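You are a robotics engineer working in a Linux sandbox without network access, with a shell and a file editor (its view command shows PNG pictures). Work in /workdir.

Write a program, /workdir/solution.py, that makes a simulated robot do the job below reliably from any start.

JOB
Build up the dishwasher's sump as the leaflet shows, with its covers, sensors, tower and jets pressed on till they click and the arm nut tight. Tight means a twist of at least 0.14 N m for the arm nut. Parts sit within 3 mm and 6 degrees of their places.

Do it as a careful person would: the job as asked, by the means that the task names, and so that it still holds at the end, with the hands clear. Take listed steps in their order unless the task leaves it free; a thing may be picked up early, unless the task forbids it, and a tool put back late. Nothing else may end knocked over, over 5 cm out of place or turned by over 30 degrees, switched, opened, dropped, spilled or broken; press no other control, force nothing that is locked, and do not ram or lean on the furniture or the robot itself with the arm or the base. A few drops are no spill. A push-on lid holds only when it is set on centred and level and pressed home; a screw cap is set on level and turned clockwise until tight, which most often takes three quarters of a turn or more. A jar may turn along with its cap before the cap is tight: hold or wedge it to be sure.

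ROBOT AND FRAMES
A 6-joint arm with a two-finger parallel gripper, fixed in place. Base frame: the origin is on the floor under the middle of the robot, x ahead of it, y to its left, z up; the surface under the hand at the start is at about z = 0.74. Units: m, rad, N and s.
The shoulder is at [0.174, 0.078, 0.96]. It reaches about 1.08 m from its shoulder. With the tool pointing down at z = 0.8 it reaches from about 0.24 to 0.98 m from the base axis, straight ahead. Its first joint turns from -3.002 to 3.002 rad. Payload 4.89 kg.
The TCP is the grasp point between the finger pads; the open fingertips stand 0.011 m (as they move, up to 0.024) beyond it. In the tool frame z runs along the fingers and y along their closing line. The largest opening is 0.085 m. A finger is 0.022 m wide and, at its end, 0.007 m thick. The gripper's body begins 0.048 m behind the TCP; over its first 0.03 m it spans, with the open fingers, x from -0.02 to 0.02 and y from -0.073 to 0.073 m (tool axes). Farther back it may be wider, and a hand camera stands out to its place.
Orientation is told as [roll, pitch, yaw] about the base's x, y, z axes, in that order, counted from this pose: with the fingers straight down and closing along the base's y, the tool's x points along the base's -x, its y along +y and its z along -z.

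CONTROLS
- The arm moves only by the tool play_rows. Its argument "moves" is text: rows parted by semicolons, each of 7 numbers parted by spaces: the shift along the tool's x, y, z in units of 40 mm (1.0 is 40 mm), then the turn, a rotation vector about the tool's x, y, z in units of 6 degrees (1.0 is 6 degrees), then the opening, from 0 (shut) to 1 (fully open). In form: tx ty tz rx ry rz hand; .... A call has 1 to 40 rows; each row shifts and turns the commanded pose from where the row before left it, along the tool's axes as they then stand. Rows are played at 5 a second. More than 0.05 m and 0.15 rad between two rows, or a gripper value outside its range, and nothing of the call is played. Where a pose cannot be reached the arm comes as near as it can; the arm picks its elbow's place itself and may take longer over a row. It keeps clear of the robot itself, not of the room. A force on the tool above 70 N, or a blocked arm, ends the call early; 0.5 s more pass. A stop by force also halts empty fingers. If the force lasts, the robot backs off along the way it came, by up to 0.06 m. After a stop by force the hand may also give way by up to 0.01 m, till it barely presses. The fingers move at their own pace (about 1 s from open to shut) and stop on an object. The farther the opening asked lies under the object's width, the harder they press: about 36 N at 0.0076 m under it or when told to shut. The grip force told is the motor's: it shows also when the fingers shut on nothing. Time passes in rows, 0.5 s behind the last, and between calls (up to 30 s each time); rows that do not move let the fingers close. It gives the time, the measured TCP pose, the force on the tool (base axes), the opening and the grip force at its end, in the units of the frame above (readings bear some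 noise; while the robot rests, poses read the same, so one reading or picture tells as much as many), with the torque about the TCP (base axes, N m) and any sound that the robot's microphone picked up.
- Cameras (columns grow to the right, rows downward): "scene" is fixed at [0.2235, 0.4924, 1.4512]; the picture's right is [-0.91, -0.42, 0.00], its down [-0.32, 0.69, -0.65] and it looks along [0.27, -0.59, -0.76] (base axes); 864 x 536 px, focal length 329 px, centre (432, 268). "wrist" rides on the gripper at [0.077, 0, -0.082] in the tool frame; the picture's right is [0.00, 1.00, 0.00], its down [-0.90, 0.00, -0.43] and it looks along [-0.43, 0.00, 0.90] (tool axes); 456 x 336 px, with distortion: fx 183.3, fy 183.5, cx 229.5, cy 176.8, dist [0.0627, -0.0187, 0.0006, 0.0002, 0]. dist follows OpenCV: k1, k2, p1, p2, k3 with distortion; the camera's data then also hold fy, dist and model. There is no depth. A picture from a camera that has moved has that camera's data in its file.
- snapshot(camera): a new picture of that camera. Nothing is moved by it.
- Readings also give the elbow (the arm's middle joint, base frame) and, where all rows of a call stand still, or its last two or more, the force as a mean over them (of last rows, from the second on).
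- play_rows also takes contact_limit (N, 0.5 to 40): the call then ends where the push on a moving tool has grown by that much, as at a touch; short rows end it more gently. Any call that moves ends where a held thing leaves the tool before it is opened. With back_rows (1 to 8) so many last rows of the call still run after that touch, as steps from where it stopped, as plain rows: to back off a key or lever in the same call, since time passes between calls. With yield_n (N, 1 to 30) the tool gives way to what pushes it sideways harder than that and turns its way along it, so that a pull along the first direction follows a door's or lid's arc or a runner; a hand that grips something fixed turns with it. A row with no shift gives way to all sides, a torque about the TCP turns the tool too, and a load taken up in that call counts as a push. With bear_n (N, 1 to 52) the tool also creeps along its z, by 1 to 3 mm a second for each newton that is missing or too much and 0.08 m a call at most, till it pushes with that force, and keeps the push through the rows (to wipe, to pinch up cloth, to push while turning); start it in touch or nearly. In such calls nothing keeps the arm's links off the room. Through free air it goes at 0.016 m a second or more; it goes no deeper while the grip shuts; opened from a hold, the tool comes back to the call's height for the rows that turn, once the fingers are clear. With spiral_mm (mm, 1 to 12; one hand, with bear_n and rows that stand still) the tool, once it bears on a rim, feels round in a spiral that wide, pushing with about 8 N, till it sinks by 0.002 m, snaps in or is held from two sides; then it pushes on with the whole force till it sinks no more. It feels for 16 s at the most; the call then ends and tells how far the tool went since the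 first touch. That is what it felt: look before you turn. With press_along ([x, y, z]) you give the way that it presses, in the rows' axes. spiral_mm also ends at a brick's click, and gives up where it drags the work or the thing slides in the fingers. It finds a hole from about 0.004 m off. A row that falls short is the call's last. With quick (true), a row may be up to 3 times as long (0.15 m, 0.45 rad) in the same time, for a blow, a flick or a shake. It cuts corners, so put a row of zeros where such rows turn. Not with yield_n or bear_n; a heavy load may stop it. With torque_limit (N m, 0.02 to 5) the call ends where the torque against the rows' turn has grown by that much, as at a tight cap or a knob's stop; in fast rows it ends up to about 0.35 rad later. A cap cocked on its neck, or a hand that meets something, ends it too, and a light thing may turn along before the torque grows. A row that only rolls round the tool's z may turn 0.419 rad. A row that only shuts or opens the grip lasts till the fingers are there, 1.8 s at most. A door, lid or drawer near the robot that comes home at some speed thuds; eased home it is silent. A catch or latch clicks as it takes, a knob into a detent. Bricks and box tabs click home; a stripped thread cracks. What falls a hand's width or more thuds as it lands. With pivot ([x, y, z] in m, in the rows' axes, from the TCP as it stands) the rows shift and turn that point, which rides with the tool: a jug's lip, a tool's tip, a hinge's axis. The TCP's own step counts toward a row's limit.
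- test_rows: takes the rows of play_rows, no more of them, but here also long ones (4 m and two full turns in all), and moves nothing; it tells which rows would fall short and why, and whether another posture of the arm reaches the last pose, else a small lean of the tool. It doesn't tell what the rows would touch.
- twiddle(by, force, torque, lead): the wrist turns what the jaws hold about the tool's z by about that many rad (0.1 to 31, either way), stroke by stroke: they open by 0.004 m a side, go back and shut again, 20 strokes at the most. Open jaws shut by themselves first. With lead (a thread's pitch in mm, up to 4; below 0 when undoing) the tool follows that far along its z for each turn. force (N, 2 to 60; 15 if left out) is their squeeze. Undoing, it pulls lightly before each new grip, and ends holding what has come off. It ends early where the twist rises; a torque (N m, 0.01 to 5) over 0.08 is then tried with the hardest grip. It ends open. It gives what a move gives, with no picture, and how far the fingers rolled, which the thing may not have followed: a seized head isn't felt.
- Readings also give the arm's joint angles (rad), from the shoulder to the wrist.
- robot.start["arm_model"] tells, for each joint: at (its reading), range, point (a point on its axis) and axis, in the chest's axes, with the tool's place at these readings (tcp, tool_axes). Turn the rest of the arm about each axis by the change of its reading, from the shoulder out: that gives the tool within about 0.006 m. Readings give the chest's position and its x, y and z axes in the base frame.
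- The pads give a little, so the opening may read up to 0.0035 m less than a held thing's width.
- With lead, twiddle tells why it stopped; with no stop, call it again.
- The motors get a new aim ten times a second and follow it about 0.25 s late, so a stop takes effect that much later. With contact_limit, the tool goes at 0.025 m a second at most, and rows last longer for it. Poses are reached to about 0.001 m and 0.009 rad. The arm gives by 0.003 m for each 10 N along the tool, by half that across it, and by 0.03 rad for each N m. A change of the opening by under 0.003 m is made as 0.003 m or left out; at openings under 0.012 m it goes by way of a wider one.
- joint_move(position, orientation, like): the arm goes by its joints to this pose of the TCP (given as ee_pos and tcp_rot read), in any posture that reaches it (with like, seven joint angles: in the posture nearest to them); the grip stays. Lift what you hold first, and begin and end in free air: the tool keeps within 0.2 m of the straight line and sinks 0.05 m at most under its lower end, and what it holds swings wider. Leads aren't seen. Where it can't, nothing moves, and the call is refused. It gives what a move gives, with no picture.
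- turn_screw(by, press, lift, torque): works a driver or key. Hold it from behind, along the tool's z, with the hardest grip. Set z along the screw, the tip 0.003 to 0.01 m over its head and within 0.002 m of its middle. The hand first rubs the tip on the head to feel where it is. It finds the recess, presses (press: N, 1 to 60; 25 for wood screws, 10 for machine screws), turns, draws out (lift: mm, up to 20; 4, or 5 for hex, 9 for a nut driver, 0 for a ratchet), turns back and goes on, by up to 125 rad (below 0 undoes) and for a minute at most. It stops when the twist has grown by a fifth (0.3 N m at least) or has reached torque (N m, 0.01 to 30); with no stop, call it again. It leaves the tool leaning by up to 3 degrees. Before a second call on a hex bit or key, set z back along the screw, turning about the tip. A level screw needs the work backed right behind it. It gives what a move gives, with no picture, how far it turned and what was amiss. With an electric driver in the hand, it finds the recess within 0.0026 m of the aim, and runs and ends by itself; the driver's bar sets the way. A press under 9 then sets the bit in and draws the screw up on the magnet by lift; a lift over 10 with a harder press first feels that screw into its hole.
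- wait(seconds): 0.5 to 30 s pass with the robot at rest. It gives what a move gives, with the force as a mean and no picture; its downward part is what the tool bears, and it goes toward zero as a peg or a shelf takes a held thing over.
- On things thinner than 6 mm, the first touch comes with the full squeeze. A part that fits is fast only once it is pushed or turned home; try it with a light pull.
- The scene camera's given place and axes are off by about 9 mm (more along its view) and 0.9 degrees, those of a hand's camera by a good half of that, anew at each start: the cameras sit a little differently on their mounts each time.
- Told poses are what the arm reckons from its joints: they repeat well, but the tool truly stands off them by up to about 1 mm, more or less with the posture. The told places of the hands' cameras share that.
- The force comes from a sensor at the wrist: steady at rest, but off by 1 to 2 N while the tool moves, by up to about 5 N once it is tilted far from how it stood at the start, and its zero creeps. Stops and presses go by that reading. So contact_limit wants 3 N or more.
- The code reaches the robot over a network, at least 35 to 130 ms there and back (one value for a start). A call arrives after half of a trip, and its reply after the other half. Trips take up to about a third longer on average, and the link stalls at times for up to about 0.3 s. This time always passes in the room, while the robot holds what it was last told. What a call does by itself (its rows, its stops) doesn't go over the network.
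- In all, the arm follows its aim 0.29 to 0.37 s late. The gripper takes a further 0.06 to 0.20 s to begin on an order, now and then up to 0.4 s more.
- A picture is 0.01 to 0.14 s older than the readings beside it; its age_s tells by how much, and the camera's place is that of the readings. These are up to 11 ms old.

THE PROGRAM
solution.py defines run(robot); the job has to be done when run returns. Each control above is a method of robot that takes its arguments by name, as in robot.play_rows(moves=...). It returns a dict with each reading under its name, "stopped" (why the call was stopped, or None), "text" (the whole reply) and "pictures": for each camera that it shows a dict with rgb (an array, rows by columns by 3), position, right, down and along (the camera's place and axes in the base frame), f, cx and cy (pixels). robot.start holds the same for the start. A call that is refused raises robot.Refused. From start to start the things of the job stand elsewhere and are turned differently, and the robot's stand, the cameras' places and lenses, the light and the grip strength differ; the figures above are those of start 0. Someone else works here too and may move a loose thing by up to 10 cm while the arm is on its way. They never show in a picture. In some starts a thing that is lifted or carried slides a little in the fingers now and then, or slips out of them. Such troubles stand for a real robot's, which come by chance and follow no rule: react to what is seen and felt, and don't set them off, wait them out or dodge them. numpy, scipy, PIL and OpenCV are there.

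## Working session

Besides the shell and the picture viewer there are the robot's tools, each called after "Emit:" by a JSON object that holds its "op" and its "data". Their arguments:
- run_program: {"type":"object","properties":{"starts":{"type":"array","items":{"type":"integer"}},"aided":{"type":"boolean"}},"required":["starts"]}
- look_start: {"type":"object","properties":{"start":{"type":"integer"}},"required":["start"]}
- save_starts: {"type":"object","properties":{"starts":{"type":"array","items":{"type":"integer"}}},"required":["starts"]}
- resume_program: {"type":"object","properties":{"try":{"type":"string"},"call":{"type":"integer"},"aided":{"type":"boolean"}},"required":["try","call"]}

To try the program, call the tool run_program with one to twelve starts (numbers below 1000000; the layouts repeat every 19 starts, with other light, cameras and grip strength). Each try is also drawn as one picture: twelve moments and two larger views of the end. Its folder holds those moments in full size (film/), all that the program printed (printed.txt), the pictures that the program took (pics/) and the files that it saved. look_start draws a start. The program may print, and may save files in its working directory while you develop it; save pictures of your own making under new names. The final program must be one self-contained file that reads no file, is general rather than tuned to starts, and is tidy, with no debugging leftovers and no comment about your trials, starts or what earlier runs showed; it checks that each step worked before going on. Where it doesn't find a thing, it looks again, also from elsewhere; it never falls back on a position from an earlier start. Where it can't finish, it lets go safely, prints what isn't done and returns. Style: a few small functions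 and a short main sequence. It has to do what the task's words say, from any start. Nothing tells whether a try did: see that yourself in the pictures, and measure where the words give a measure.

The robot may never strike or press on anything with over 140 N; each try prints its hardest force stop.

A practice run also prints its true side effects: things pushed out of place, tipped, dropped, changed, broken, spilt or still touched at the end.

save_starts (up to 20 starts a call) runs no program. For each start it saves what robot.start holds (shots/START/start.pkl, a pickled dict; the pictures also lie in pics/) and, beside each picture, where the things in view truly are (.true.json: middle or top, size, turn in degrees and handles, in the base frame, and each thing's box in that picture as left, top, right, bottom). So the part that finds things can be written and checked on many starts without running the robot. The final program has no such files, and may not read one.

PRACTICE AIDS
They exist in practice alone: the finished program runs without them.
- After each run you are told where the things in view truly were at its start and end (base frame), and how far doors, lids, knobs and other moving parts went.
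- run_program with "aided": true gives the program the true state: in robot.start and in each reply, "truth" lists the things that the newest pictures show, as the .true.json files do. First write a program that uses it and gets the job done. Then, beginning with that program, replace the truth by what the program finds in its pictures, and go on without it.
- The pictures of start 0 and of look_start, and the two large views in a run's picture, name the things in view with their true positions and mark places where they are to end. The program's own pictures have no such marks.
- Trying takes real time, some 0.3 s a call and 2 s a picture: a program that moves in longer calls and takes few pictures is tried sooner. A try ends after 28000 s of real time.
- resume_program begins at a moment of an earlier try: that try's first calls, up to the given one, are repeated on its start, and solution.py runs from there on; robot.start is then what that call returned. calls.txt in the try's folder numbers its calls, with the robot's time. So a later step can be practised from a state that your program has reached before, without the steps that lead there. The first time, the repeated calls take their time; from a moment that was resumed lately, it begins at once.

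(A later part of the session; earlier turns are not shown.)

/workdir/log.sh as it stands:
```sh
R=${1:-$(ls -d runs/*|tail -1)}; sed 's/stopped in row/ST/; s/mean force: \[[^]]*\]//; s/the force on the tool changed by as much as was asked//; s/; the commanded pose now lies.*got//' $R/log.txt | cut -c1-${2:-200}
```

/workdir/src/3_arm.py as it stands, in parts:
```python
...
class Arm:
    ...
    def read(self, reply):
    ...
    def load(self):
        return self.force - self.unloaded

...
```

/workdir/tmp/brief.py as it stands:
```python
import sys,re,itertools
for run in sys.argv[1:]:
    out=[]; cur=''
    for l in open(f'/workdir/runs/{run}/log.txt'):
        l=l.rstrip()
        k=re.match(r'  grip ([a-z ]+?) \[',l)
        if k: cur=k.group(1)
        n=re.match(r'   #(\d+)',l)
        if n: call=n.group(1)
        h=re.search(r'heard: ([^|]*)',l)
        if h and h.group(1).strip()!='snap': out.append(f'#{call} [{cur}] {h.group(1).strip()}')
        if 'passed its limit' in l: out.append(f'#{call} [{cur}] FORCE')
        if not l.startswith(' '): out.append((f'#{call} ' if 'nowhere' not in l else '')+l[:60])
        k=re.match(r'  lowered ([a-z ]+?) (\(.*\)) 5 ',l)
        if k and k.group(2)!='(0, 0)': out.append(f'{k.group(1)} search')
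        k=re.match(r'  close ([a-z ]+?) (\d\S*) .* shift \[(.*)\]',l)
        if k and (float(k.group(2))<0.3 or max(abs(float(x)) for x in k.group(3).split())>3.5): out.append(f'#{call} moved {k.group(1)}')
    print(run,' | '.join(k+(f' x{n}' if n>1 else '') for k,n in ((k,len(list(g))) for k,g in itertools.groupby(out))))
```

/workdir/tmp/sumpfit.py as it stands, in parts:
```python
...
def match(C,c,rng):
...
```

```bash
cd /workdir; grep -h -A1 "#84 " runs/019_start1/log.txt | cut -c1-500; python - <<'E'
import pickle
rec=pickle.load(open('/workdir/runs/019_start1/rec.pkl','rb'))
print(rec[84][1]); print(rec[84][2]['text'])
E
for s in 0 2 5 6 7 12 16; do echo == $s; grep -E "^X (spin|tight|grip)|slipped|^X arm nut|^X end" runs/019_start$s/log.txt | cut -c1-220; done
```

```text
   #84 t164 w692 play n16 {'bear_n': 30, 'torque_limit': 0.18} p(742.7 283.8 158.3) y172 l-0 F[-0.3, -0.5, 1.8] T-0.010 g12.5/0 stops so far: 1, the hardest at 70 N | stopped in row 4: the force on the tool passed its limit at 70 N (the readings are from after the stop); the c
X spin 118.9 [-1.1  0.   0.8] -0.02 -160 True True
{'moves': '-0.00526 0.00289 0.00003 0.00000 0.00000 0.00000 0.14118;-0.00526 0.00289 0.00003 0.00000 0.00000 0.00000 0.14118;-0.00526 0.00289 0.00003 0.00000 0.00000 0.00000 0.14118;0.00000 0.00000 0.00000 0.00000 0.00000 3.83333 0.14118;0.00000 0.00000 0.00000 0.00000 0.00000 3.83333 0.14118;0.00000 0.00000 0.00000 0.00000 0.00000 3.83333 0.14118;0.00000 0.00000 0.00000 0.00000 0.00000 3.83333 0.14118;0.00000 0.00000 0.00000 0.00000 0.00000 3.83333 0.14118;0.00000 0.00000 0.00000 0.00000 0.00000 3.83333 0.14118;0.00000 0.00000 0.00000 0.00000 0.00000 3.83333 0.14118;0.00000 0.00000 0.00000 0.00000 0.00000 3.83333 0.14118;0.00000 0.00000 0.00000 0.00000 0.00000 3.83333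 0.14118;0.00000 0.00000 0.00000 0.00000 0.00000 3.83333 0.14118;0.00000 0.00000 0.00000 0.00000 0.00000 3.83333 0.14118;0.00000 0.00000 0.00000 0.00000 0.00000 3.83333 0.14118;0.00000 0.00000 0.00000 0.00000 0.00000 3.83333 0.14118', 'bear_n': 30, 'torque_limit': 0.18}
clock: 164.5
ee_pos: [0.7427, 0.2838, 0.8983]
tcp_rot: [0.0, -0.003, 3.004]
force: [-0.3, -0.5, 1.8]
wrist_torque: [0.07, 0.08, -0.01]
finger_gap: 0.0125
gripper_force: 0.1
joint angles: [0.211, 0.677, 0.0, 1.29, 1.963, 1.569, -2.793]
elbow: [0.3191, 0.0631, 1.2912]
joints allow a turn about the tool's z of: [5.76, -0.175]
chest position: [-0.0001, 0.0001, 0.96]
chest axes: [[1.0, 0.0, 0.0001], [0.0, 1.0, 0.0], [-0.0001, 0.0, 1.0]]
stops so far: 1, the hardest at 70 N
stopped in row 4: the force on the tool passed its limit at 70 N (the readings are from after the stop); the commanded pose is now the measured one
== 0
X spin 117.1 [-5.1  0.9 29.7] 0.03 139 True False
arm nut: it slipped out of the fingers
X spin 114.8 [-3.3 -1.4 29.8] 0.03 139 True False
X spin 112.0 [-4.  -2.  28.7] 0.02 139 True False
arm nut: it slipped out of the fingers
X spin 111.0 [-2.1  3.8 27.9] 0.04 139 True False
arm nut: it slipped out of the fingers
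X spin 110.8 [-0.3  1.1  2.6] 0.04 -125 True True
X tight [0.17, 0.22, 0.23, 0.24, -0.1, 0.33, 0.35]
arm nut: it slipped out of the fingers
X spin 110.7 [-0.1  0.4  0.3] 0.01 -145 True True
X tight [0.18, 0.21, 0.21, 0.23, 0.29, 0.31, -0.03]
X arm nut -87.0 [('short spray', 94, 93.0, 0), ('spray tower', 32, 122.0, 0), ('arm nut', 111, 151.0, 0), ('end jet', 4, -115.0, 0)]
X grip twist [0.09, 0.03, 0.08, 0.11, 0.08, 0.07, 0.1, 0.12] False
X end -86.9 [('short spray', 94, 56.0, 0), ('spray tower', 32, 82.0, 0), ('arm nut', 111, 110.0, 0)]
== 2
spray arm: it slipped out of the fingers
X spin 117.5 [-3.6 -0.9 28.3] 0.03 139 False False
arm nut: it slipped out of the fingers
X spin 115.1 [-0.4  0.8 27.2] 0.04 139 True False
X spin 113.8 [-4.1 -0.2 28.1] 0.01 139 True False
X spin 112.4 [-4.8  0.5 29.4] 0.02 139 True False
X spin 110.5 [-4.7  1.2 30.8] 0.05 139 True False
X tight [0.05, 0.05, 0.04, 0.05, 0.07, 0.11, 0.18]
arm nut: it slipped out of the fingers
X spin 111.0 [ 0.  -0.7  2.2] 0.01 -142 True True
X tight [0.18, 0.23, 0.23, 0.23, 0.3, 0.33, 0.33]
X arm nut -95.2 [('short spray', 94, 85.0, 0), ('spray tower', 32, -145.0, 0), ('arm nut', 111, -121.0, 0), ('end jet', 4, -130.0, 0)]
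X grip twist [0.07, 0.07, 0.13, 0.11, 0.06, 0.07, 0.0, 0.1] False
X end -95.0 [('short spray', 94, 48.0, 0), ('spray tower', 32, 175.0, 0), ('arm nut', 111, -161.0, 0), ('end jet', 108, -169.0, 0)]
== 5
X spin 117.5 [-4.6 -1.6 28.5] 0.02 139 False False
arm nut: it slipped out of the fingers
arm nut: it slipped out of the fingers
== 6
X spin 116.9 [-3.7  0.3 30.1] 0.03 139 False False
X spin 115.5 [-4.5  0.8 29.4] 0.01 139 False False
X spin 114.0 [-4.4 -0.3 29.2] 0.02 139 False False
X spin 112.7 [-2.3 -0.9 29.5] 0.01 139 False False
X spin 110.3 [-5.  -4.1 31.1] 0.0 139 False False
X tight [0.02, 0.03, 0.01, 0.02, 0.04, 0.02, 0.02]
arm nut: it slipped out of the fingers
X spin 110.4 [-0.6  0.1  3.8] 0.0 -80 True True
X tight [0.17, 0.2, 0.19, 0.19, 0.23, 0.26, 0.25]
X arm nut 12.0 [('short spray', 94, -167.0, 0), ('spray tower', 32, 96.0, 0)]
X grip twist [0.15, 0.03, 0.13, 0.13, 0.1, 0.12, 0.08, 0.11] False
X end 11.6 [('short spray', 94, 158.0, 0), ('spray tower', 32, 60.0, 0), ('arm nut', 111, 59.0, 0), ('end jet', 108, 95.0, 0), ('end jet', 108, -130.0, 0)]
== 7
X spin 116.9 [-4.3 -0.4 28.6] 0.04 139 False False
X spin 115.1 [-2.8 -1.6 27.4] 0.02 139 True False
X spin 113.9 [-2.1 -1.5 29.3] 0.03 139 True False
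X spin 112.2 [-4.4 -1.5 27.6] 0.03 139 True False
X spin 110.7 [-6.8 -0.8 31. ] 0.02 139 True False
X tight [0.02, 0.03, 0.02, 0.0, 0.02, 0.02, 0.05]
X arm nut 168.5 [('short spray', 94, -11.0, 0), ('spray tower', 32, -87.0, 0)]
X grip twist [0.03, 0.03, 0.04, 0.02, 0.04, 0.0, 0.03, 0.03] False
X end 168.2 [('short spray', 94, -12.0, 0), ('spray tower', 32, -87.0, 0)]
== 12
X spin 117.3 [-4.6 -1.1 28.9] 0.03 139 False False
X spin 116.1 [-3.5 -1.1 28.7] 0.01 139 True False
X spin 114.5 [-3.9 -1.7 31. ] 0.04 139 True False
X spin 113.0 [-1.3  0.6 29.9] 0.04 139 True False
X spin 111.6 [-1.9 -0.7 27.4] 0.02 139 True False
X spin 111.1 [-2.5  0.1  3.1] -0.01 77 True True
X tight [0.2, 0.29, 0.27, 0.25, 0.35, 0.36, 0.29]
arm nut: it slipped out of the fingers
X spin 112.2 [0.5 1.  4.3] -0.01 -146 True True
X arm nut -86.9 [('short spray', 94, -87.0, 0), ('spray tower', 32, -61.0, 0)]
X grip twist [0.22, 0.23, 0.22, 0.19, 0.21, 0.19, 0.18, 0.21] False
X end -86.6 [('short spray', 94, -116.0, 0), ('spray tower', 32, -95.0, 0)]
== 16
X spin 117.1 [-1.4 -0.7 29. ] 0.07 139 False False
X spin 115.6 [-3.4  0.3 31.1] 0.04 139 False False
X spin 114.3 [-2.5  0.1 28. ] 0.0 138 False False
X spin 112.7 [-2.9 -0.7 30.5] 0.0 139 False False
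X spin 111.0 [-4.3  0.4 29.6] 0.02 138 True False
X tight [0.02, 0.02, -0.01, 0.02, 0.03, -0.02, -0.01]
arm nut: it slipped out of the fingers
X spin 110.9 [-1.3  0.2  2.7] 0.04 -107 True True
X tight [0.18, 0.21, 0.19, 0.2, 0.19, 0.36, 0.35]
arm nut: it slipped out of the fingers
X spin 111.9 [-1.7  0.   3.7] -0.03 -129 True True
X arm nut -90.0 [('short spray', 94, 90.0, 0), ('spray tower', 32, -42.0, 0)]
X grip twist [0.14, 0.16, 0.06, 0.12, 0.14, 0.13, 0.12, 0.13] False
X end -89.9 [('short spray', 94, 54.0, 0), ('spray tower', 32, -82.0, 0)]
```

```bash
cd /workdir; ./log.sh runs/019_start5 190 | sed -n '/grip arm nut/,$p' | head -60
```

```text
  grip arm nut [597.9 518.2  30.3 -90.    0. ] 43 True [669. 274. 147. 169.   0.] [ 0.   0.  26.3]
   #65 t127 w574 play n1  p(598.0 518.5 54.6) y-90 l-0 F[0.2, 0.3, 0.4] T0.000 g41.9/0 
   #66 t129 w581 play n7 {'contact_limit': 6} p(598.3 518.4 30.4) y-90 l-0 F[0.4, 0.5, 0.6] T-0.020 g41.9/0 
   #67 t131 w587 play n1  p(598.2 518.4 30.7) y-90 l0 F[0.1, 0.9, 1.6] T0.010 g29.7/43 
   #68 t139 w633 play n39  p(669.0 273.5 158.9) y169 l-0 F[0.0, 0.8, 0.4] T-0.010 g29.7/43 
   #69 snapshot
  hold arm nut 0.55 0.65 [-1.2 -0.   1.4] 3.1 -0.0
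  sump 0.41 [-0.1 -0. ] -0.07
   #70 t140 w641 play n2  p(669.1 273.6 152.4) y169 l0 F[-0.2, 0.4, 0.8] T0.000 g29.7/43 
   #71 t142 w650 play n3 {'contact_limit': 5} p(668.6 273.7 146.8) y169 l0 F[0.1, 0.7, 1.3] T-0.020 g29.7/43 ST 3: ; the commanded pose now lies on the ro
  lowered arm nut (0, 0) 5 -0.4
   #72 t143 w659 play n3  p(668.6 273.6 146.7) y139 l0 F[-1.7, 0.2, 9.7] T0.020 g29.7/43 
   #73 t144 w668 play n3  p(668.5 273.5 146.5) y109 l-0 F[-2.1, -0.2, 11.1] T0.040 g29.7/43 
   #74 t146 w675 play n3  p(668.4 273.5 146.3) y79 l0 F[-3.3, 0.0, 13.5] T0.030 g29.7/42 
   #75 t147 w683 play n3  p(668.0 273.7 146.2) y49 l-0 F[-0.1, -1.1, 10.9] T0.040 g29.7/43 
   #76 t148 w690 play n3  p(668.1 273.8 146.0) y19 l-0 F[-2.2, -0.4, 13.4] T0.030 g29.7/44 
   #77 t149 w697 play n3  p(668.1 273.9 145.8) y-11 l-0 F[-0.6, 1.6, 12.6] T0.030 g29.7/43 
   #78 t150 w704 play n3  p(668.0 274.0 145.7) y-41 l-0 F[1.8, 1.0, 10.7] T0.020 g29.7/43 
   #79 t152 w711 play n3  p(668.1 274.1 145.7) y-41 l-0 F[-0.7, 1.1, 5.1] T-0.020 g29.7/43 
   #80 t153 w716 play n1  p(668.1 274.1 145.7) y-41 l-0 F[0.3, 0.9, 1.1] T-0.020 g37.3/0 
   #81 t155 w718 play n4  p(667.9 274.0 169.7) y-41 l-0 F[0.8, 0.2, 0.0] T-0.010 g37.3/0 
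   #82 t161 w730 play n28  p(667.8 274.1 169.9) y173 l0 F[0.6, 0.4, 0.4] T0.000 g12.5/0 
   #83 t162 w732 play n2  p(668.0 274.2 162.1) y173 l0 F[0.4, -0.1, 1.3] T0.010 g12.5/0 
   #84 t167 w752 play n16 {'bear_n': 30, 'torque_limit': 0.18} p(668.1 273.4 156.9) y-126 l0 F[-4.2, -1.7, 29.8] T0.030 g9.6/7 
X spin 117.5 [-4.6 -1.6 28.5] 0.02 139 False False
   #85 t168 w756 play n3  p(667.6 274.5 164.4) y-126 l-0 F[-0.7, 0.3, 0.0] T0.000 g11.9/0 ST 3: the held thing left the tool; the commanded pose is now the measured one
arm nut: it slipped out of the fingers
   #86 t168 w758 play n1  p(667.5 274.5 164.2) y-126 l-0 F[-0.6, 0.2, -0.2] T-0.010 g18.2/0 
   #87 t170 w761 play n4  p(667.3 274.6 193.9) y-126 l-0 F[0.3, 0.6, 0.1] T-0.020 g18.2/0 
   #88 t171 w764 play n3  p(669.4 273.8 168.1) y-120 l-0 F[0.1, 0.8, 0.3] T0.010 g45.2/0 
   #89 snapshot
  close arm nut 0.51 [668.3 273.2 117.5] -101.2 0 shift [-0.5 -0.7  0. ]
  grip arm nut [ 668.3  273.2  143.8 -120.     0. ] 43 True [669. 274. 147. 165.   0.] [ 0.  -0.  26.3]
   #90 t173 w769 play n1  p(669.4 273.8 168.1) y-120 l-0 F[0.3, 0.6, 0.3] T0.010 g41.9/0 
   #91 t175 w772 play n7 {'contact_limit': 6} p(668.6 273.0 143.6) y-120 l0 F[0.0, 0.3, 0.4] T-0.010 g41.9/0 
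   #92 t176 w778 play n1  p(668.3 273.2 143.8) y-120 l0 F[-1.3, 1.3, 0.8] T0.010 g29.7/43 
   #93 t178 w785 play n39  p(668.2 273.1 158.5) y-103 l0 F[0.2, 0.5, 0.6] T0.000 g18.2/0 heard: pop | ST 6: the held thing left the tool; the commanded pose is now the measured one
arm nut: it slipped out of the fingers
   #94 t179 w787 play n1  p(668.2 273.1 158.5) y-103 l0 F[0.2, 0.6, 0.3] T0.000 g24.1/0 
   #95 t181 w790 play n4  p(668.2 273.0 188.6) y-103 l0 F[0.6, 0.6, 0.1] T0.000 g24.1/0 
   #96 t184 w796 play n14  p(627.6 222.9 170.7) y-0 l0 F[0.2, 0.3, 0.3] T-0.020 g85.1/0 
   #97 snapshot
   #98 t186 w800 play n4  p(627.8 323.4 169.5) y-0 l0 F[0.6, 0.3, 0.4] T0.000 g85.1/0 
   #99 snapshot
  identify arm nut [(0.36, [631.0, 177.0, 20.0], 0), (0.34, [633.0, 181.0, 20.0], 0), (0.33, [595.0, 270.0, 20.0], 0)]
   #100 t196 w827 play n8  p(631.5 177.1 130.3) y35 l0 F[0.1, 0.5, 0.4] T0.000 g85.1/0 
   #101 snapshot
  close arm nut 0.39 [630.2 183.3  20. ] -0.0 0 shift [-1.2  6.1  0. ]
   #102 t205 w853 play n7  p(630.1 183.0 130.6) y35 l0 F[0.3, 0.2, 0.4] T-0.010 g85.1/0 
   #103 snapshot
  close arm nut 0.31 [626.  187.8  20. ] -0.0 0 shift [-4.2  4.5  0. ]
   #104 t214 w880 play n7  p(625.8 187.7 126.4) y35 l0 F[0.3, 0.5, 0.6] T-0.010 g85.1/0 
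   #105 snapshot
   #106 t218 w889 play n15  p(626.0 188.1 129.6) y-35 l0 F[0.2, 0.5, 0.6] T0.020 g85.1/0 
   #107 snapshot
  close arm nut 0.31 [629.9 182.5  20. ] -0.0 0 shift [ 3.9 -5.3  0. ]
   #108 t230 w920 play n15  p(629.6 182.2 130.0) y35 l-0 F[-0.2, 0.7, 0.4] T0.000 g85.1/0 
   #109 snapshot
  close arm nut 0.32 [628.2 185.8  20. ] -0.0 0 shift [-1.7  3.3  0. ]
   #110 snapshot
```

```bash
cd /workdir; grep -l "slipped" runs/01[3-9]*/log.txt | while read f; do grep -H "slipped" $f | grep -v "arm nut" ; done; ls -la runs/01[3-9]*/rec.pkl | awk '{print $5,$9}' | tr '\n' ';'; grep -h "torque" runs/019_start12/log.txt | grep -o "stopped in row.*" | head -3
```

```text
runs/014_start0/log.txt:coarse filter: it slipped out of the fingers
runs/014_start11/log.txt:arm bearing: it slipped out of the fingers
runs/015_start11/log.txt:arm bearing: it slipped out of the fingers
runs/017_start0/log.txt:    raise Trouble("it slipped out of the fingers")
runs/017_start0/log.txt:<run_path>.Trouble: it slipped out of the fingers
runs/018_start5/log.txt:spray arm: it slipped out of the fingers
runs/018_start9/log.txt:spray arm: it slipped out of the fingers
runs/019_start2/log.txt:spray arm: it slipped out of the fingers
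38821478 runs/013_start0/rec.pkl;23413611 runs/013_start10/rec.pkl;32523020 runs/013_start3/rec.pkl;34172288 runs/014_start0/rec.pkl;29476974 runs/014_start12/rec.pkl;29049276 runs/014_start2/rec.pkl;31335796 runs/014_start4/rec.pkl;29779468 runs/014_start5/rec.pkl;23088867 runs/015_start0/rec.pkl;20204228 runs/015_start1/rec.pkl;20328527 runs/015_start10/rec.pkl;24044493 runs/015_start11/rec.pkl;20731692 runs/015_start12/rec.pkl;17813798 runs/015_start2/rec.pkl;15989318 runs/015_start4/rec.pkl;24012134 runs/015_start5/rec.pkl;23992966 runs/015_start6/rec.pkl;17379399 runs/016_start0/rec.pkl;14554938 runs/016_start1/rec.pkl;14560223 runs/016_start11/rec.pkl;17866850 runs/016_start12/rec.pkl;15512023 runs/016_start6/rec.pkl;8041092 runs/017_start0/rec.pkl;8569242 runs/017_start12/rec.pkl;8558736 runs/017_start6/rec.pkl;12411098 runs/018_start0/rec.pkl;11954692 runs/018_start11/rec.pkl;12444297 runs/018_start12/rec.pkl;13586818 runs/018_start16/rec.pkl;11944288 runs/018_start2/rec.pkl;13374568 runs/018_start5/rec.pkl;12444182 runs/018_start6/rec.pkl;11945267 runs/018_start7/rec.pkl;16778886 runs/018_start9/rec.pkl;29671307 runs/019_start0/rec.pkl;11813659 runs/019_start1/rec.pkl;26184774 runs/019_start12/rec.pkl;27698466 runs/019_start16/rec.pkl;28122624 runs/019_start2/rec.pkl;24923767 runs/019_start5/rec.pkl;27660827 runs/019_start6/rec.pkl;26116841 runs/019_start7/rec.pkl;stopped in row 14: the torque grew by the amount asked; the commanded pose is now the measured one
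stopped in row 5: the torque grew by the amount asked; the commanded pose is now the measured one
```

```bash
cd /workdir; python tmp/brief.py 013_start0 013_start3 013_start10 $(ls runs | grep ^014) | cut -c1-900
```

```text
013_start0 #24 moved flood float | #46 [drain rotor] FORCE | #47 [drain rotor] FORCE | #113 heat probe: the fingers met something on the way down | #119 moved heat probe | #126 heat probe: the fingers met something on the way down | #154 moved soil sensor | #270 spray arm: a move ended early: stopped in row 7: the held th | #279 spray arm: a move ended early: stopped in row 15: the held t | #287 spray arm: the hand has no room to take it | #291 spray arm: the hand has no room to take it | #295 spray arm: the hand has no room to take it | #299 spray arm: the hand has no room to take it | #303 spray arm: the hand has no room to take it | #305 Stopped: the spray arm could not be fitted. Not fitted: spra
013_start3 #234 [flat screen] pop | #340 arm nut: it does not come tight | #342 [arm nut] FORCE x2 | #342 Stopped: a move ended early: stopped in row 9: the force on 
013_start10 #24 moved flood float | #123 heat probe: it does not go down into its place | #142 heat probe: it does not go down into its place | #160 heat probe: it does not go down into its place | #178 heat probe: it does not go down into its place | #196 heat probe: it does not go down into its place | #214 heat probe: it does not go down into its place | #232 heat probe: it does not go down into its place | #237 Stopped: the heat probe could not be fitted. Not fitted: hea
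014_start0 #213 coarse filter: it slipped out of the fingers | #221 moved coarse filter | #223 moved coarse filter | #225 moved coarse filter | #227 moved coarse filter | #229 moved coarse filter | #231 moved coarse filter | #231 coarse filter: it does not stay where it was seen | #239 coarse filter: the fingers met something on the way down | #245 moved coarse filter | #253 coarse filter: the fingers met something on the way down | #261 coarse filter: the fingers met something on the way down | #271 coarse filter: the fingers met something on the way down | #275 moved coarse filter | #277 moved coarse filter | #283 coarse filter: the fingers met something on the way down | #291 coarse filter: the fingers met something on the way down | #291 Stopped: the coarse filter could not be fitted. Not fitted: 
014_start1 #98 moved valve cap | #100 moved valve cap | #176 diverter disc: it does not sit right | #182 diverter disc: the hand has no room to take it | #327 [first end jet] pop | #338 first end jet: it does not sit right | #342 moved first end jet | #344 moved first end jet | #346 moved first end jet | #348 moved first end jet | #350 moved first end jet | #356 moved first end jet | first end jet: it is nowhere to be seen x7 | #536 Stopped: the first end jet could not be fitted. Not fitted: 
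014_start10 #128 heat probe: it does not sit right | #132 moved heat probe | flat screen search | #240 flat screen: it does not sit right | #244 moved flat screen | flat screen: it is nowhere to be seen x7 | #424 Stopped: the flat screen could not be fitted. Not fitted: fl
014_start11 #243 arm bearing: it slipped out of the fingers | #318 [first end jet] pop | #318 first end jet: the fingers met something on the way down | #343 first end jet: it does not sit right | #347 moved first end jet | #349 moved first end jet | first end jet: it is nowhere to be seen x6 | #503 Stopped: the first end jet could not be fitted. Not fitted: 
014_start12 #263 [arm nut] pop | #348 [arm nut] pop | #357 [arm nut] pop | #365 [arm nut] pop | #373 [arm nut] pop | #380 [arm nut] pop | #388 [arm nut] pop | #389 Stopped: the nut does not come tight. Not fitted: arm nut, f
014_start2 diverter gear search x2 | #251 [arm nut] pop | #399 Stopped: the nut does not come tight. Not fitted: arm nut, f
014_start4 #35 moved drain rotor | #146 [heat probe] FORCE | #281 [arm nut] pop | #391 Stopped: the nut does not come tight. Not fitted: arm nut, f
014_start5 #257 [arm nut] pop | #404 [arm nut] pop | #414 [arm nut] pop | #476 Stopped: the nut does not come tight. Not fitted: arm nut, f
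014_start6 #309 [first end jet] pop | #319 first end jet: it does not sit right | #323 moved first end jet | #325 moved first end jet | #331 moved first end jet | first end jet: it is nowhere to be seen x7 | #511 Stopped: the first end jet could not be fitted. Not fitted: 
014_start7 #59 moved float stop | #61 moved float stop | #209 moved flat screen | #225 flat screen: the hand has no room to take it | #231 flat screen: the hand has no room to take it | #245 flat screen: the hand has no room to take it | #251 moved flat screen | #265 flat screen: the hand has no room to take it | #285 moved flat screen | #301 flat screen: the hand has no room to take it | #307 flat screen: the hand has no room to take it | #313 moved flat screen | #321 flat screen: the hand has no room to take it | #327 moved flat screen | #343 moved flat screen | #367 flat screen: it does not stay where it was seen | #367 Stopped: the flat screen could not be fitted. Not fitted: fl
014_start8 #24 moved flood float | #111 moved heat probe | #115 moved heat probe | #212 flat screen: it does not sit right | #216 moved flat screen | flat screen: it is nowhere to be seen x7 | #396 Stopped: the flat screen could not be fitted. Not fitted: fl
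014_start9 #36 moved drain rotor | #228 arm bearing: the fingers did not get hold of it | #271 [arm nut] pop | #413 Something popped, but nothing clicked when it was pressed. | #436 first end jet: it does not sit right | #440 moved first end jet | #442 moved first end jet | first end jet: it is nowhere to be seen x7 | #622 Stopped: the first end jet could not be fitted. Not fitted: 
```

```bash
cd /workdir; cat > tmp/slips.py <<'E'
import pickle,sys,glob,os,numpy as np,re
for f in sorted(glob.glob('/workdir/runs/0[1-9][0-9]_*/rec.pkl')):
    run=f.split('/')[-2]
    if int(run[:3])<int(sys.argv[1]): continue
    txt=open(f.replace('rec.pkl','log.txt')).read() if os.path.exists(f.replace('rec.pkl','log.txt')) else ''
    if 'left the tool' not in txt and 'held thing' not in txt: continue
    rec=pickle.load(open(f,'rb')); cur=''
    for l in txt.split('\n'):
        k=re.match(r'  grip ([a-z ]+?) \[',l)
        if k: cur=k.group(1); gl=l
        k=re.match(r'   #(\d+).*held thing',l)
        if k and cur!='arm nut':
            i=int(k.group(1)); print(run,gl[:120]); print(l[:220])
            last=None
            for j in list(range(i-4,min(i+9,len(rec)))):
                T=[t for t in rec[j][2].get('truth') or [] if cur.split()[-1] in t['name'] and cur.split()[-2] in t['name']]
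                s=str([(np.round(np.array(t['centre'])*1000-(0,0,740),1).tolist(),t['yaw'],t.get('tilt')) for t in T])
                if T and s!=last: print('    ',j,s); last=s
E
python tmp/slips.py 13
```

```text
013_start0   grip spray arm [709.7 568.6  28.7  15.    0. ] 57 True [648. 182. 119. -72.   0.] [ 0.   0.  24.7]
   #270 t514 w2206 play n17  p(702.5 519.2 156.7) y4 l0 F[-0.8, -0.7, 0.2] T0.020 g31.5/0 stops so far: 2, the hardest at 70 N | stopped in row 7: the held thing left the tool; the commanded pose is now the measured one
     266 [([710.0, 568.0, 15.0], 0.0, 0)]
     270 [([711.0, 573.0, 15.0], 9.0, 0)]
     278 [([711.0, 573.0, 15.0], 8.0, 0)]
013_start0   grip spray arm [710.9 574.2  36.   -6.4   0. ] 57 True [648. 182. 126.  78.   0.] [ 0.  0. 32.]
   #279 t527 w2256 play n17  p(660.0 253.8 164.5) y63 l0 F[-0.3, 0.0, 0.2] T0.010 g31.1/0 stops so far: 2, the hardest at 70 N | stopped in row 15: the held thing left the tool; the commanded pose is now the measured one
     275 [([711.0, 573.0, 15.0], 9.0, 0)]
     278 [([711.0, 573.0, 15.0], 8.0, 0)]
     279 [([581.0, 319.0, 21.0], 3.0, 32)]
     280 [([580.0, 328.0, 16.0], -3.0, 14)]
014_start0   grip coarse filter [684.3 398.8  60.   90.6   0. ] 19 True [644. 258.  99.  93.   0.] [ 0. -0. 56.]
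   #213 t363 w1607 play n10  p(664.8 330.8 187.6) y92 l-0 F[-0.3, -0.5, 0.6] T0.020 g0.0/29 stopped in row 8: the held thing left the tool; the commanded pose is now the measured one
     209 [([685.0, 398.0, 26.0], -90.0, 0)]
     212 [([685.0, 398.0, 26.0], -89.0, 0)]
     213 [([676.0, 327.0, 28.0], 105.0, 156)]
015_start11   grip arm bearing [666.1 629.   29.1 -30.    0. ] 39 True [674. 335. 113. -23.   0.] [ 0.   0.  25.1]
   #87 t141 w458 play n1  p(666.7 629.6 32.7) y-30 l0 F[0.2, -0.3, 1.5] T0.020 g19.9/0 stopped in row 1: the held thing left the tool; the commanded pose is now the measured one
     83 [([667.0, 629.0, 7.0], -36.0, 0)]
     87 [([667.0, 630.0, 7.0], -38.0, 0)]
     94 [([667.0, 629.0, 7.0], -38.0, 0)]
     95 [([674.0, 334.0, 135.0], -31.0, 0)]
017_start0   grip spray tower [815.6 -47.3  59.6   0.    0. ] 38 True [647. 182.  88.   3.   0.] [ 0.   0.  55.6]
   #176 t244 w1140 play n2  p(648.0 189.3 100.0) y0 l0 F[-1.6, 9.4, 2.9] T0.020 g53.6/16 stopped in row 2: the held thing left the tool; the commanded pose is now the measured one
018_start5   grip spray arm [707.9 668.4  28.5  -0.2 -10. ] 57 True [668. 276. 118. -86. -10.] [ 1.7  0.  24.6]
   #55 t108 w363 play n19  p(706.4 666.4 140.6) y-0 l-10 F[0.0, 0.6, 0.5] T-0.010 g31.7/0 stopped in row 6: the held thing left the tool; the commanded pose is now the measured one
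     51 [([710.0, 668.0, 15.0], 0.0, 0)]
     54 [([710.0, 667.0, 15.0], 0.0, 0)]
     55 [([709.0, 667.0, 15.0], 0.0, 0)]
018_start9   grip spray arm [796.7 567.8  28.5   0.2 -10. ] 57 True [746. 183. 118. -89. -10.] [ 1.7  0.  24.6]
   #102 t193 w699 play n19  p(792.5 558.9 181.6) y-1 l-10 F[-1.1, 0.3, 0.2] T0.010 g31.8/0 stops so far: 1, the hardest at 70 N | stopped in row 8: the held thing left the tool; the commanded pose is now the measured one
     98 [([800.0, 568.0, 15.0], 0.0, 0)]
     101 [([800.0, 567.0, 15.0], 0.0, 0)]
     102 [([800.0, 572.0, 15.0], 1.0, 0)]
019_start2   grip spray arm [706.  571.2  28.7 -14.2   0. ] 57 True [657. 187. 119.  70.   0.] [ 0.   0.  24.7]
   #54 t109 w467 play n18  p(704.9 566.0 157.7) y-13 l-0 F[0.9, 0.6, -0.4] T0.000 g32.0/0 stopped in row 7: the held thing left the tool; the commanded pose is now the measured one
     50 [([705.0, 572.0, 15.0], 1.0, 0)]
     54 [([706.0, 572.0, 15.0], 1.0, 0)]
```

```bash
cd /workdir; cat tmp/holds.py; grep -h "^  hold" runs/01[3-9]*/log.txt | awk '{n=$2" "$3; if ($3=="end") n="jet"; c[n]++} END {for (k in c) printf "%s:%d ", k, c[k]}'; echo; python - <<'E'
import glob,re,numpy as np
for f in sorted(glob.glob('/workdir/runs/01[4-9]*/log.txt')):
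    for l in open(f):
        k=re.match(r'  hold ([a-z ]+?) ([\d.]+) ([\d.]+) \[(.*)\] (\S+) (\S+)',l)
        if k:
            v=np.array(k.group(4).split(),float)
            if np.abs(v).max()>2.0 or float(k.group(5))>5: print(f.split('/')[-2],l.strip())
E
```

```text
exec(open('/workdir/dv.py').read())
out=[]
for d in sorted(glob.glob('/workdir/runs/01[3-8]*')):
    run=d[14:]
    try: ST=pickle.load(open(d+'/states.pkl','rb'))
    except Exception: continue
    txt=open(d+'/log.txt').read().split('\n'); ev=[]; last=None
    for l in txt:
        k=re.match(r'   #(\d+) snapshot',l)
        if k: last=int(k.group(1))
        if l.startswith('  hold '): ev.append(last)
    if not ev: continue
    S={s[4]:s for s in snaps(run)}
    for c in ev:
        st=ST[c]; name,hold,width=st['held']; s=S[c]
        if not s[3]: continue
        tn={'spray arm':'short spray arm'}.get(name,'end jet' if 'jet' in name else name)
        place=s[1]@hold; P=PARTS[name]
        T=[t for t in s[3] if t['name']==tn]
        if not T: continue
        t=min(T,key=lambda t:np.linalg.norm(np.array(t['centre'])*1000-TABLE-place[:3,3]))
        cen=carry(place,np.array([0,0,P.shape.height/2])); e=np.array(t['centre'])*1000-TABLE-cen
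        out.append(dict(run=run,call=c,name=name,pic=s[0],tool=s[1],gap=s[2],mount=st['mount'],gain=st['gain'],hold=hold,width=width,err=e,tilt=t['tilt'],yaw=t['yaw']))
pickle.dump(out,open('/workdir/tmp/holds.pkl','wb'))
print(len(out))
for n in PARTS:
    o=[h for h in out if h['name']==n]
    if not o: continue
    E=np.array([h['err'] for h in o]); m=np.median(E[:,2])
    print(n,len(o),'z med %.1f'%m,'xy rms %.1f'%np.sqrt(np.median((E[:,:2]**2).sum(1))),[(h['run'][1:3]+'_'+h['run'][9:],h['err'].round().tolist(),h['tilt']) for h in o if abs(h['err'][2]-m)>1.7 or np.hypot(*h['err'][:2])>2.2 or h['tilt']>2])
soil sensor:14 check valve:15 flood float:15 flat screen:13 fine filter:14 jet:20 arm nut:48 diverter disc:20 diverter gear:19 valve cap:15 drain cover:15 float stop:15 spray tower:49 heat probe:22 drain rotor:15 arm bearing:42 spray arm:41 coarse filter:10 
014_start0 hold flood float 0.64 0.72 [-3.2  0.   3.2] 0.8 0.0
014_start0 hold check valve 0.35 0.57 [-4.  -0.   4.3] 0.4 0.0
014_start0 hold float stop 0.0 0.14 [-2.9 -0.   0.1] 4.3 0.0
014_start0 hold drain cover 0.22 0.46 [-0.6  0.   4.4] 0.1 0.0
014_start0 hold heat probe 0.38 0.58 [-4.2  0.   7.1] 42.6 0.0
014_start0 hold soil sensor 0.56 0.62 [-2.5  0.   2.6] 0.1 -0.0
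014_start1 hold flood float 0.59 0.69 [-3.1 -0.   2.5] 0.3 0.0
014_start1 hold drain rotor 0.43 0.47 [ 1.6  0.  -2.2] 0.6 -2.4
014_start1 hold check valve 0.42 0.52 [-3.4 -0.   4. ] 0.1 0.0
014_start1 hold float stop 0.0 0.19 [ 3.6 -0.   7.4] 2.0 0.0
014_start1 hold valve cap 0.44 0.51 [-2.3  0.   2.7] 3.6 -0.0
014_start1 hold heat probe 0.28 0.45 [-1.4  0.   0.6] 28.8 0.0
014_start1 hold soil sensor 0.44 0.56 [-3.6  0.   2.6] 1.3 0.0
014_start1 hold fine filter 0.33 0.34 [-4.4  0.   3.9] 10.4 0.0
014_start1 hold spray arm 0.32 0.47 [-0.3  0.   4.3] 0.5 0.5
014_start1 hold first end jet 0.38 0.52 [-6.1  0.   8.2] 5.6 0.0
014_start1 hold first end jet 0.31 0.48 [-5.2 -0.   6.4] 5.8 0.0
014_start10 hold flood float 0.61 0.72 [-3.1 -0.   2.7] 0.2 0.0
014_start10 hold check valve 0.39 0.58 [-3.5  0.   3.9] 1.4 0.0
014_start10 hold float stop 0.0 0.15 [-6.4  0.  -7.7] 0.8 0.0
014_start10 hold heat probe 0.45 0.56 [-0.5 -0.  -0.1] 26.3 0.0
014_start10 hold heat probe 0.21 0.46 [-4.6  0.   2.5] 1.2 -0.0
014_start10 hold soil sensor 0.51 0.58 [-3.5 -0.   4.3] 0.6 -0.0
014_start10 hold diverter gear 0.45 0.52 [ 2.7 -0.  -4.2] 1.2 0.0
014_start10 hold fine filter 0.4 0.37 [-1.6  0.   4.6] 1.7 0.0
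014_start11 hold flood float 0.64 0.7 [-2.5  0.   2.7] 0.6 0.0
014_start11 hold check valve 0.39 0.57 [-3.3 -0.   4.7] 0.7 0.0
014_start11 hold float stop 0.0 0.08 [8.3 0.  8.6] 1.4 0.0
014_start11 hold valve cap 0.54 0.65 [-1.2 -0.   2.1] 2.2 0.0
014_start11 hold heat probe 0.35 0.35 [ 2.  -0.  -3.6] 29.5 0.0
014_start11 hold soil sensor 0.62 0.62 [-1.6 -0.   2.4] 0.4 -0.0
014_start11 hold spray tower 0.28 0.3 [-1.   0.   2.8] 3.1 -0.0
014_start11 hold fine filter 0.35 0.37 [-3.1  0.   5.1] 2.4 -0.0
014_start11 hold spray arm 0.35 0.54 [-0.1  0.   2.3] 0.3 0.5
014_start11 hold arm nut 0.52 0.68 [-1.6  0.   2.5] 3.8 -0.0
014_start11 hold first end jet 0.27 0.44 [-5.3 -0.   6.4] 5.0 0.1
014_start11 hold first end jet 0.26 0.39 [-6.7  0.   8.1] 4.1 0.1
014_start12 hold flood float 0.62 0.71 [-2.5 -0.   2.7] 0.1 0.0
014_start12 hold check valve 0.43 0.65 [-2.4 -0.   2.9] 1.0 0.0
014_start12 hold float stop 0.0 0.11 [-6.2  0.  -8. ] 0.4 0.0
014_start12 hold heat probe 0.36 0.44 [-2.5  0.   2. ] 32.5 0.0
014_start12 hold soil sensor 0.5 0.59 [-3.2 -0.   4.6] 2.1 0.0
014_start12 hold flat screen 0.24 0.36 [-0.3  0.  -0.9] 20.2 0.4
014_start2 hold flood float 0.62 0.71 [-3.9 -0.   4. ] 3.2 0.0
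014_start2 hold check valve 0.39 0.58 [-4.9 -0.   5.9] 0.5 0.0
014_start2 hold float stop 0.0 0.12 [-5.9  0.  -8.3] 1.4 0.0
014_start2 hold heat probe 0.38 0.4 [-0.3  0.   0. ] 32.5 0.0
014_start2 hold soil sensor 0.55 0.61 [-2.8 -0.   2.9] 1.7 0.0
014_start2 hold diverter disc 0.58 0.6 [ 2.   0.  -3.2] 1.5 0.7
014_start2 hold fine filter 0.39 0.42 [-2.8 -0.   2. ] 1.8 0.0
014_start2 hold arm bearing 0.43 0.46 [-1.2 -0.   2.2] 2.1 0.0
014_start2 hold arm nut 0.19 0.72 [-3.2  0.   1.3] 3.4 0.0
014_start4 hold flood float 0.61 0.71 [-2.5 -0.   2.6] 0.6 0.0
014_start4 hold check valve 0.34 0.52 [-3.   0.   3.8] 0.4 0.0
014_start4 hold float stop 0.1 0.15 [-2.3 -0.   2.6] 5.1 0.0
014_start4 hold heat probe 0.26 0.33 [-7.3 -0.   8. ] 0.8 0.0
014_start4 hold soil sensor 0.5 0.53 [-2.9 -0.   4.2] 0.9 -0.0
014_start4 hold fine filter 0.41 0.36 [-2.4  0.   4.1] 2.2 0.0
014_start4 hold arm nut 0.53 0.65 [-2.1 -0.   2.1] 2.0 0.0
014_start5 hold flood float 0.6 0.7 [-3.2  0.   3.4] 1.1 0.0
014_start5 hold check valve 0.29 0.48 [-4.6  0.   5.6] 1.0 0.0
014_start5 hold heat probe 0.05 0.28 [-7.7 -0.   7.3] 0.2 0.0
014_start5 hold soil sensor 0.36 0.42 [-2.7 -0.   3.5] 1.2 -0.0
014_start5 hold diverter gear 0.25 0.21 [4.1 0.  1.9] 0.3 -0.0
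014_start5 hold fine filter 0.29 0.27 [-4.4 -0.   7.4] 0.6 0.0
014_start5 hold flat screen 0.25 0.31 [ 0.2 -0.  -1. ] 10.0 -0.3
014_start5 hold arm bearing 0.41 0.44 [-2.  -0.   2.7] 4.3 0.0
014_start5 hold spray arm 0.54 0.56 [-0.4  0.   0.2] 10.0 0.1
014_start6 hold flood float 0.54 0.64 [-2.7 -0.   2.8] 2.1 0.0
014_start6 hold check valve 0.42 0.46 [-2.3 -0.   2.6] 0.2 0.0
014_start6 hold heat probe 0.27 0.44 [-2.4  0.   2.1] 2.6 0.0
014_start6 hold soil sensor 0.42 0.53 [-3.5 -0.   3.9] 1.1 0.0
014_start6 hold fine filter 0.24 0.24 [-1.7 -0.   5.4] 0.8 -0.0
014_start6 hold spray arm 0.44 0.51 [-0.2  0.  -0.3] 20.0 0.3
014_start6 hold first end jet 0.39 0.43 [-2.4  0.   3.3] 1.4 -0.0
014_start6 hold first end jet 0.37 0.43 [-2.3  0.   3.3] 1.7 -0.0
014_start7 hold flood float 0.61 0.7 [-3.1  0.   3. ] 1.2 0.0
014_start7 hold drain rotor 0.35 0.35 [ 1.9  0.  -2.5] 2.0 0.2
014_start7 hold check valve 0.33 0.49 [-2.4 -0.   1.8] 2.0 0.0
014_start7 hold float stop 0.0 0.17 [ 7.3 -0.   4. ] 1.5 0.0
014_start7 hold valve cap 0.56 0.67 [-2.1  0.   2.2] 1.3 0.0
014_start7 hold heat probe 0.12 0.18 [-7.2  0.   7.2] 1.1 0.0
014_start7 hold diverter gear 0.14 0.24 [-4.9 -0.   7.2] 1.1 0.0
014_start8 hold flood float 0.61 0.68 [-3.2  0.   2.8] 1.0 0.0
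014_start8 hold check valve 0.44 0.51 [-2.1  0.   2.5] 1.5 0.0
014_start8 hold float stop 0.0 0.13 [-6.4  0.  -7.9] 0.3 0.0
014_start8 hold valve cap 0.32 0.4 [-2.3  0.   2.2] 1.5 -0.0
014_start8 hold heat probe 0.3 0.43 [-0.6 -0.  -0.5] 32.7 0.0
014_start8 hold soil sensor 0.52 0.56 [ 0.7 -0.  -2.1] 0.1 -0.0
014_start8 hold diverter gear 0.46 0.47 [-2.7 -0.   3.3] 0.8 0.0
014_start8 hold fine filter 0.3 0.35 [-2.2 -0.  -0.4] 0.9 0.0
014_start8 hold flat screen 0.38 0.4 [-0.3 -0.  -0.1] 9.4 -0.2
014_start9 hold flood float 0.62 0.72 [-3.9 -0.   3.8] 2.9 0.0
014_start9 hold check valve 0.51 0.63 [-2.9 -0.   3.4] 1.3 0.0
014_start9 hold float stop 0.12 0.26 [-2.1 -0.   1.9] 3.5 0.0
014_start9 hold heat probe 0.28 0.41 [ 0.8 -0.  -2.2] 0.6 0.0
014_start9 hold soil sensor 0.39 0.46 [-3.6 -0.   4.2] 1.2 -0.0
014_start9 hold spray arm 0.33 0.52 [-0.2  0.   2.8] 0.6 0.1
014_start9 hold arm nut 0.57 0.69 [-2.   0.   2.4] 2.3 -0.0
014_start9 hold first end jet 0.34 0.48 [-4.4 -0.   4.7] 2.4 -0.0
014_start9 hold first end jet 0.38 0.5 [-4.2 -0.   4.6] 2.5 -0.0
015_start0 hold spray arm 0.19 0.44 [0.3 0.  4.6] 0.4 -0.6
015_start0 hold arm nut 0.62 0.68 [-2.1  0.   2.6] 2.1 0.0
015_start1 hold arm nut 0.59 0.73 [-2.3 -0.   2.4] 3.4 0.0
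015_start10 hold spray arm 0.23 0.27 [-1.9  0.   2.1] 0.7 0.5
015_start10 hold arm nut 0.6 0.7 [-2.4 -0.   2.6] 2.5 -0.0
015_start11 hold diverter gear 0.35 0.4 [-2.5 -0.   3.7] 3.2 0.0
015_start11 hold spray tower 0.19 0.21 [ 0.7 -0.  -2.7] 0.6 0.0
015_start11 hold arm nut 0.51 0.68 [-1.9  0.   2.6] 3.3 -0.0
015_start5 hold diverter gear 0.29 0.34 [ 2.1 -0.  -2.4] 0.3 0.0
015_start5 hold spray arm 0.51 0.57 [ 1.  -0.  -1.5] 9.4 -0.2
015_start5 hold arm nut 0.56 0.68 [-1.6 -0.   2.3] 2.3 -0.0
015_start6 hold diverter gear 0.21 0.2 [ 3.7  0.  -5.3] 2.6 0.0
015_start6 hold spray arm 0.47 0.47 [-0.3  0.   0. ] 20.0 0.1
016_start0 hold spray tower 0.27 0.31 [-1.2  0.   3.7] 2.6 0.0
016_start0 hold arm bearing 0.34 0.39 [-2.4 -0.   2.6] 3.0 0.0
016_start0 hold arm nut 0.56 0.7 [-1.8 -0.   2.7] 2.2 -0.0
016_start1 hold arm nut 0.53 0.71 [-2.1  0.   2.6] 3.1 0.0
016_start11 hold arm nut 0.51 0.67 [-1.4 -0.   2.9] 3.4 -0.0
016_start12 hold spray arm 0.49 0.53 [-0.6  0.  -0.2] 20.1 0.1
016_start5 hold spray arm 0.23 0.3 [ 2.3  0.  -2.5] 9.6 0.8
016_start6 hold spray arm 0.43 0.45 [-0.6  0.   0. ] 20.2 0.1
018_start1 hold spray tower 0.25 0.29 [ 1.   0.  -2.6] 1.0 0.0
018_start1 hold spray arm 0.18 0.32 [-2.3  0.  -0. ] 1.9 0.3
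018_start11 hold arm nut 0.52 0.68 [-1.7  0.   2.4] 2.8 -0.0
018_start12 hold spray arm 0.49 0.52 [-0.4  0.  -0.2] 20.2 0.2
018_start16 hold spray tower 0.16 0.21 [ 1.2  0.  -4.4] 0.5 0.0
018_start16 hold spray arm 0.24 0.34 [-5.2  0.   8.3] 0.2 0.2
018_start2 hold arm nut 0.58 0.72 [-2.3 -0.   2.4] 3.2 0.0
018_start5 hold spray arm 0.51 0.57 [ 1.2 -0.  -1.4] 9.8 -0.2
018_start5 hold arm nut 0.54 0.66 [-1.4 -0.   2.2] 1.8 -0.0
018_start6 hold spray arm 0.46 0.49 [ 0.4  0.  -0.1] 20.1 0.1
018_start9 hold spray arm 0.18 0.54 [0.6 0.  4.7] 10.1 0.3
018_start9 hold arm nut 0.56 0.71 [-1.9 -0.   2.6] 2.6 -0.0
019_start0 hold spray tower 0.22 0.3 [ 0.4 -0.   3.7] 1.5 0.0
019_start0 hold arm nut 0.56 0.68 [-1.4 -0.   2.3] 2.0 -0.0
019_start0 hold first end jet 0.3 0.46 [-4.7  0.   5.9] 2.3 -0.0
019_start0 hold second end jet 0.37 0.52 [-3.9  0.   6.1] 6.1 0.0
019_start1 hold arm nut 0.53 0.73 [-2.1 -0.   2.8] 3.2 0.0
019_start12 hold spray arm 0.46 0.53 [-1.  -0.   0.1] 19.5 -0.1
019_start12 hold first end jet 0.33 0.43 [-4.3  0.   5.1] 5.3 0.0
019_start12 hold second end jet 0.49 0.67 [-4.6  0.   5.7] 5.7 0.0
019_start16 hold spray tower 0.21 0.24 [ 0.8 -0.  -3.2] 0.5 0.0
019_start16 hold spray arm 0.35 0.43 [0.9 0.  8.5] 1.3 0.1
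019_start16 hold first end jet 0.36 0.49 [-4.5 -0.   6.4] 4.2 0.0
019_start16 hold second end jet 0.38 0.58 [-4.9  0.   6. ] 5.2 0.1
019_start2 hold arm nut 0.59 0.72 [-2.5  0.   2.4] 3.2 0.0
019_start2 hold arm nut 0.59 0.73 [-1.6 -0.   2.6] 3.3 0.0
019_start2 hold first end jet 0.11 0.51 [-7.7 -0.   8.2] 5.3 0.0
019_start2 hold second end jet 0.39 0.52 [-4.2 -0.   6.6] 6.6 0.0
019_start5 hold spray arm 0.5 0.56 [ 1.1 -0.  -1.3] 9.5 -0.2
019_start6 hold spray arm 0.47 0.48 [-0.7  0.   0. ] 19.7 0.0
019_start6 hold first end jet 0.34 0.46 [-3.6  0.   4.3] 3.9 0.0
019_start6 hold second end jet 0.42 0.5 [-3.6 -0.   5.2] 3.9 0.0
019_start7 hold arm nut 0.52 0.67 [-1.2  0.   2.2] 3.3 -0.0
019_start7 hold first end jet 0.43 0.61 [-4.7 -0.   6.1] 5.9 0.0
019_start7 hold second end jet 0.41 0.49 [-4.2 -0.   6. ] 3.6 0.0
```

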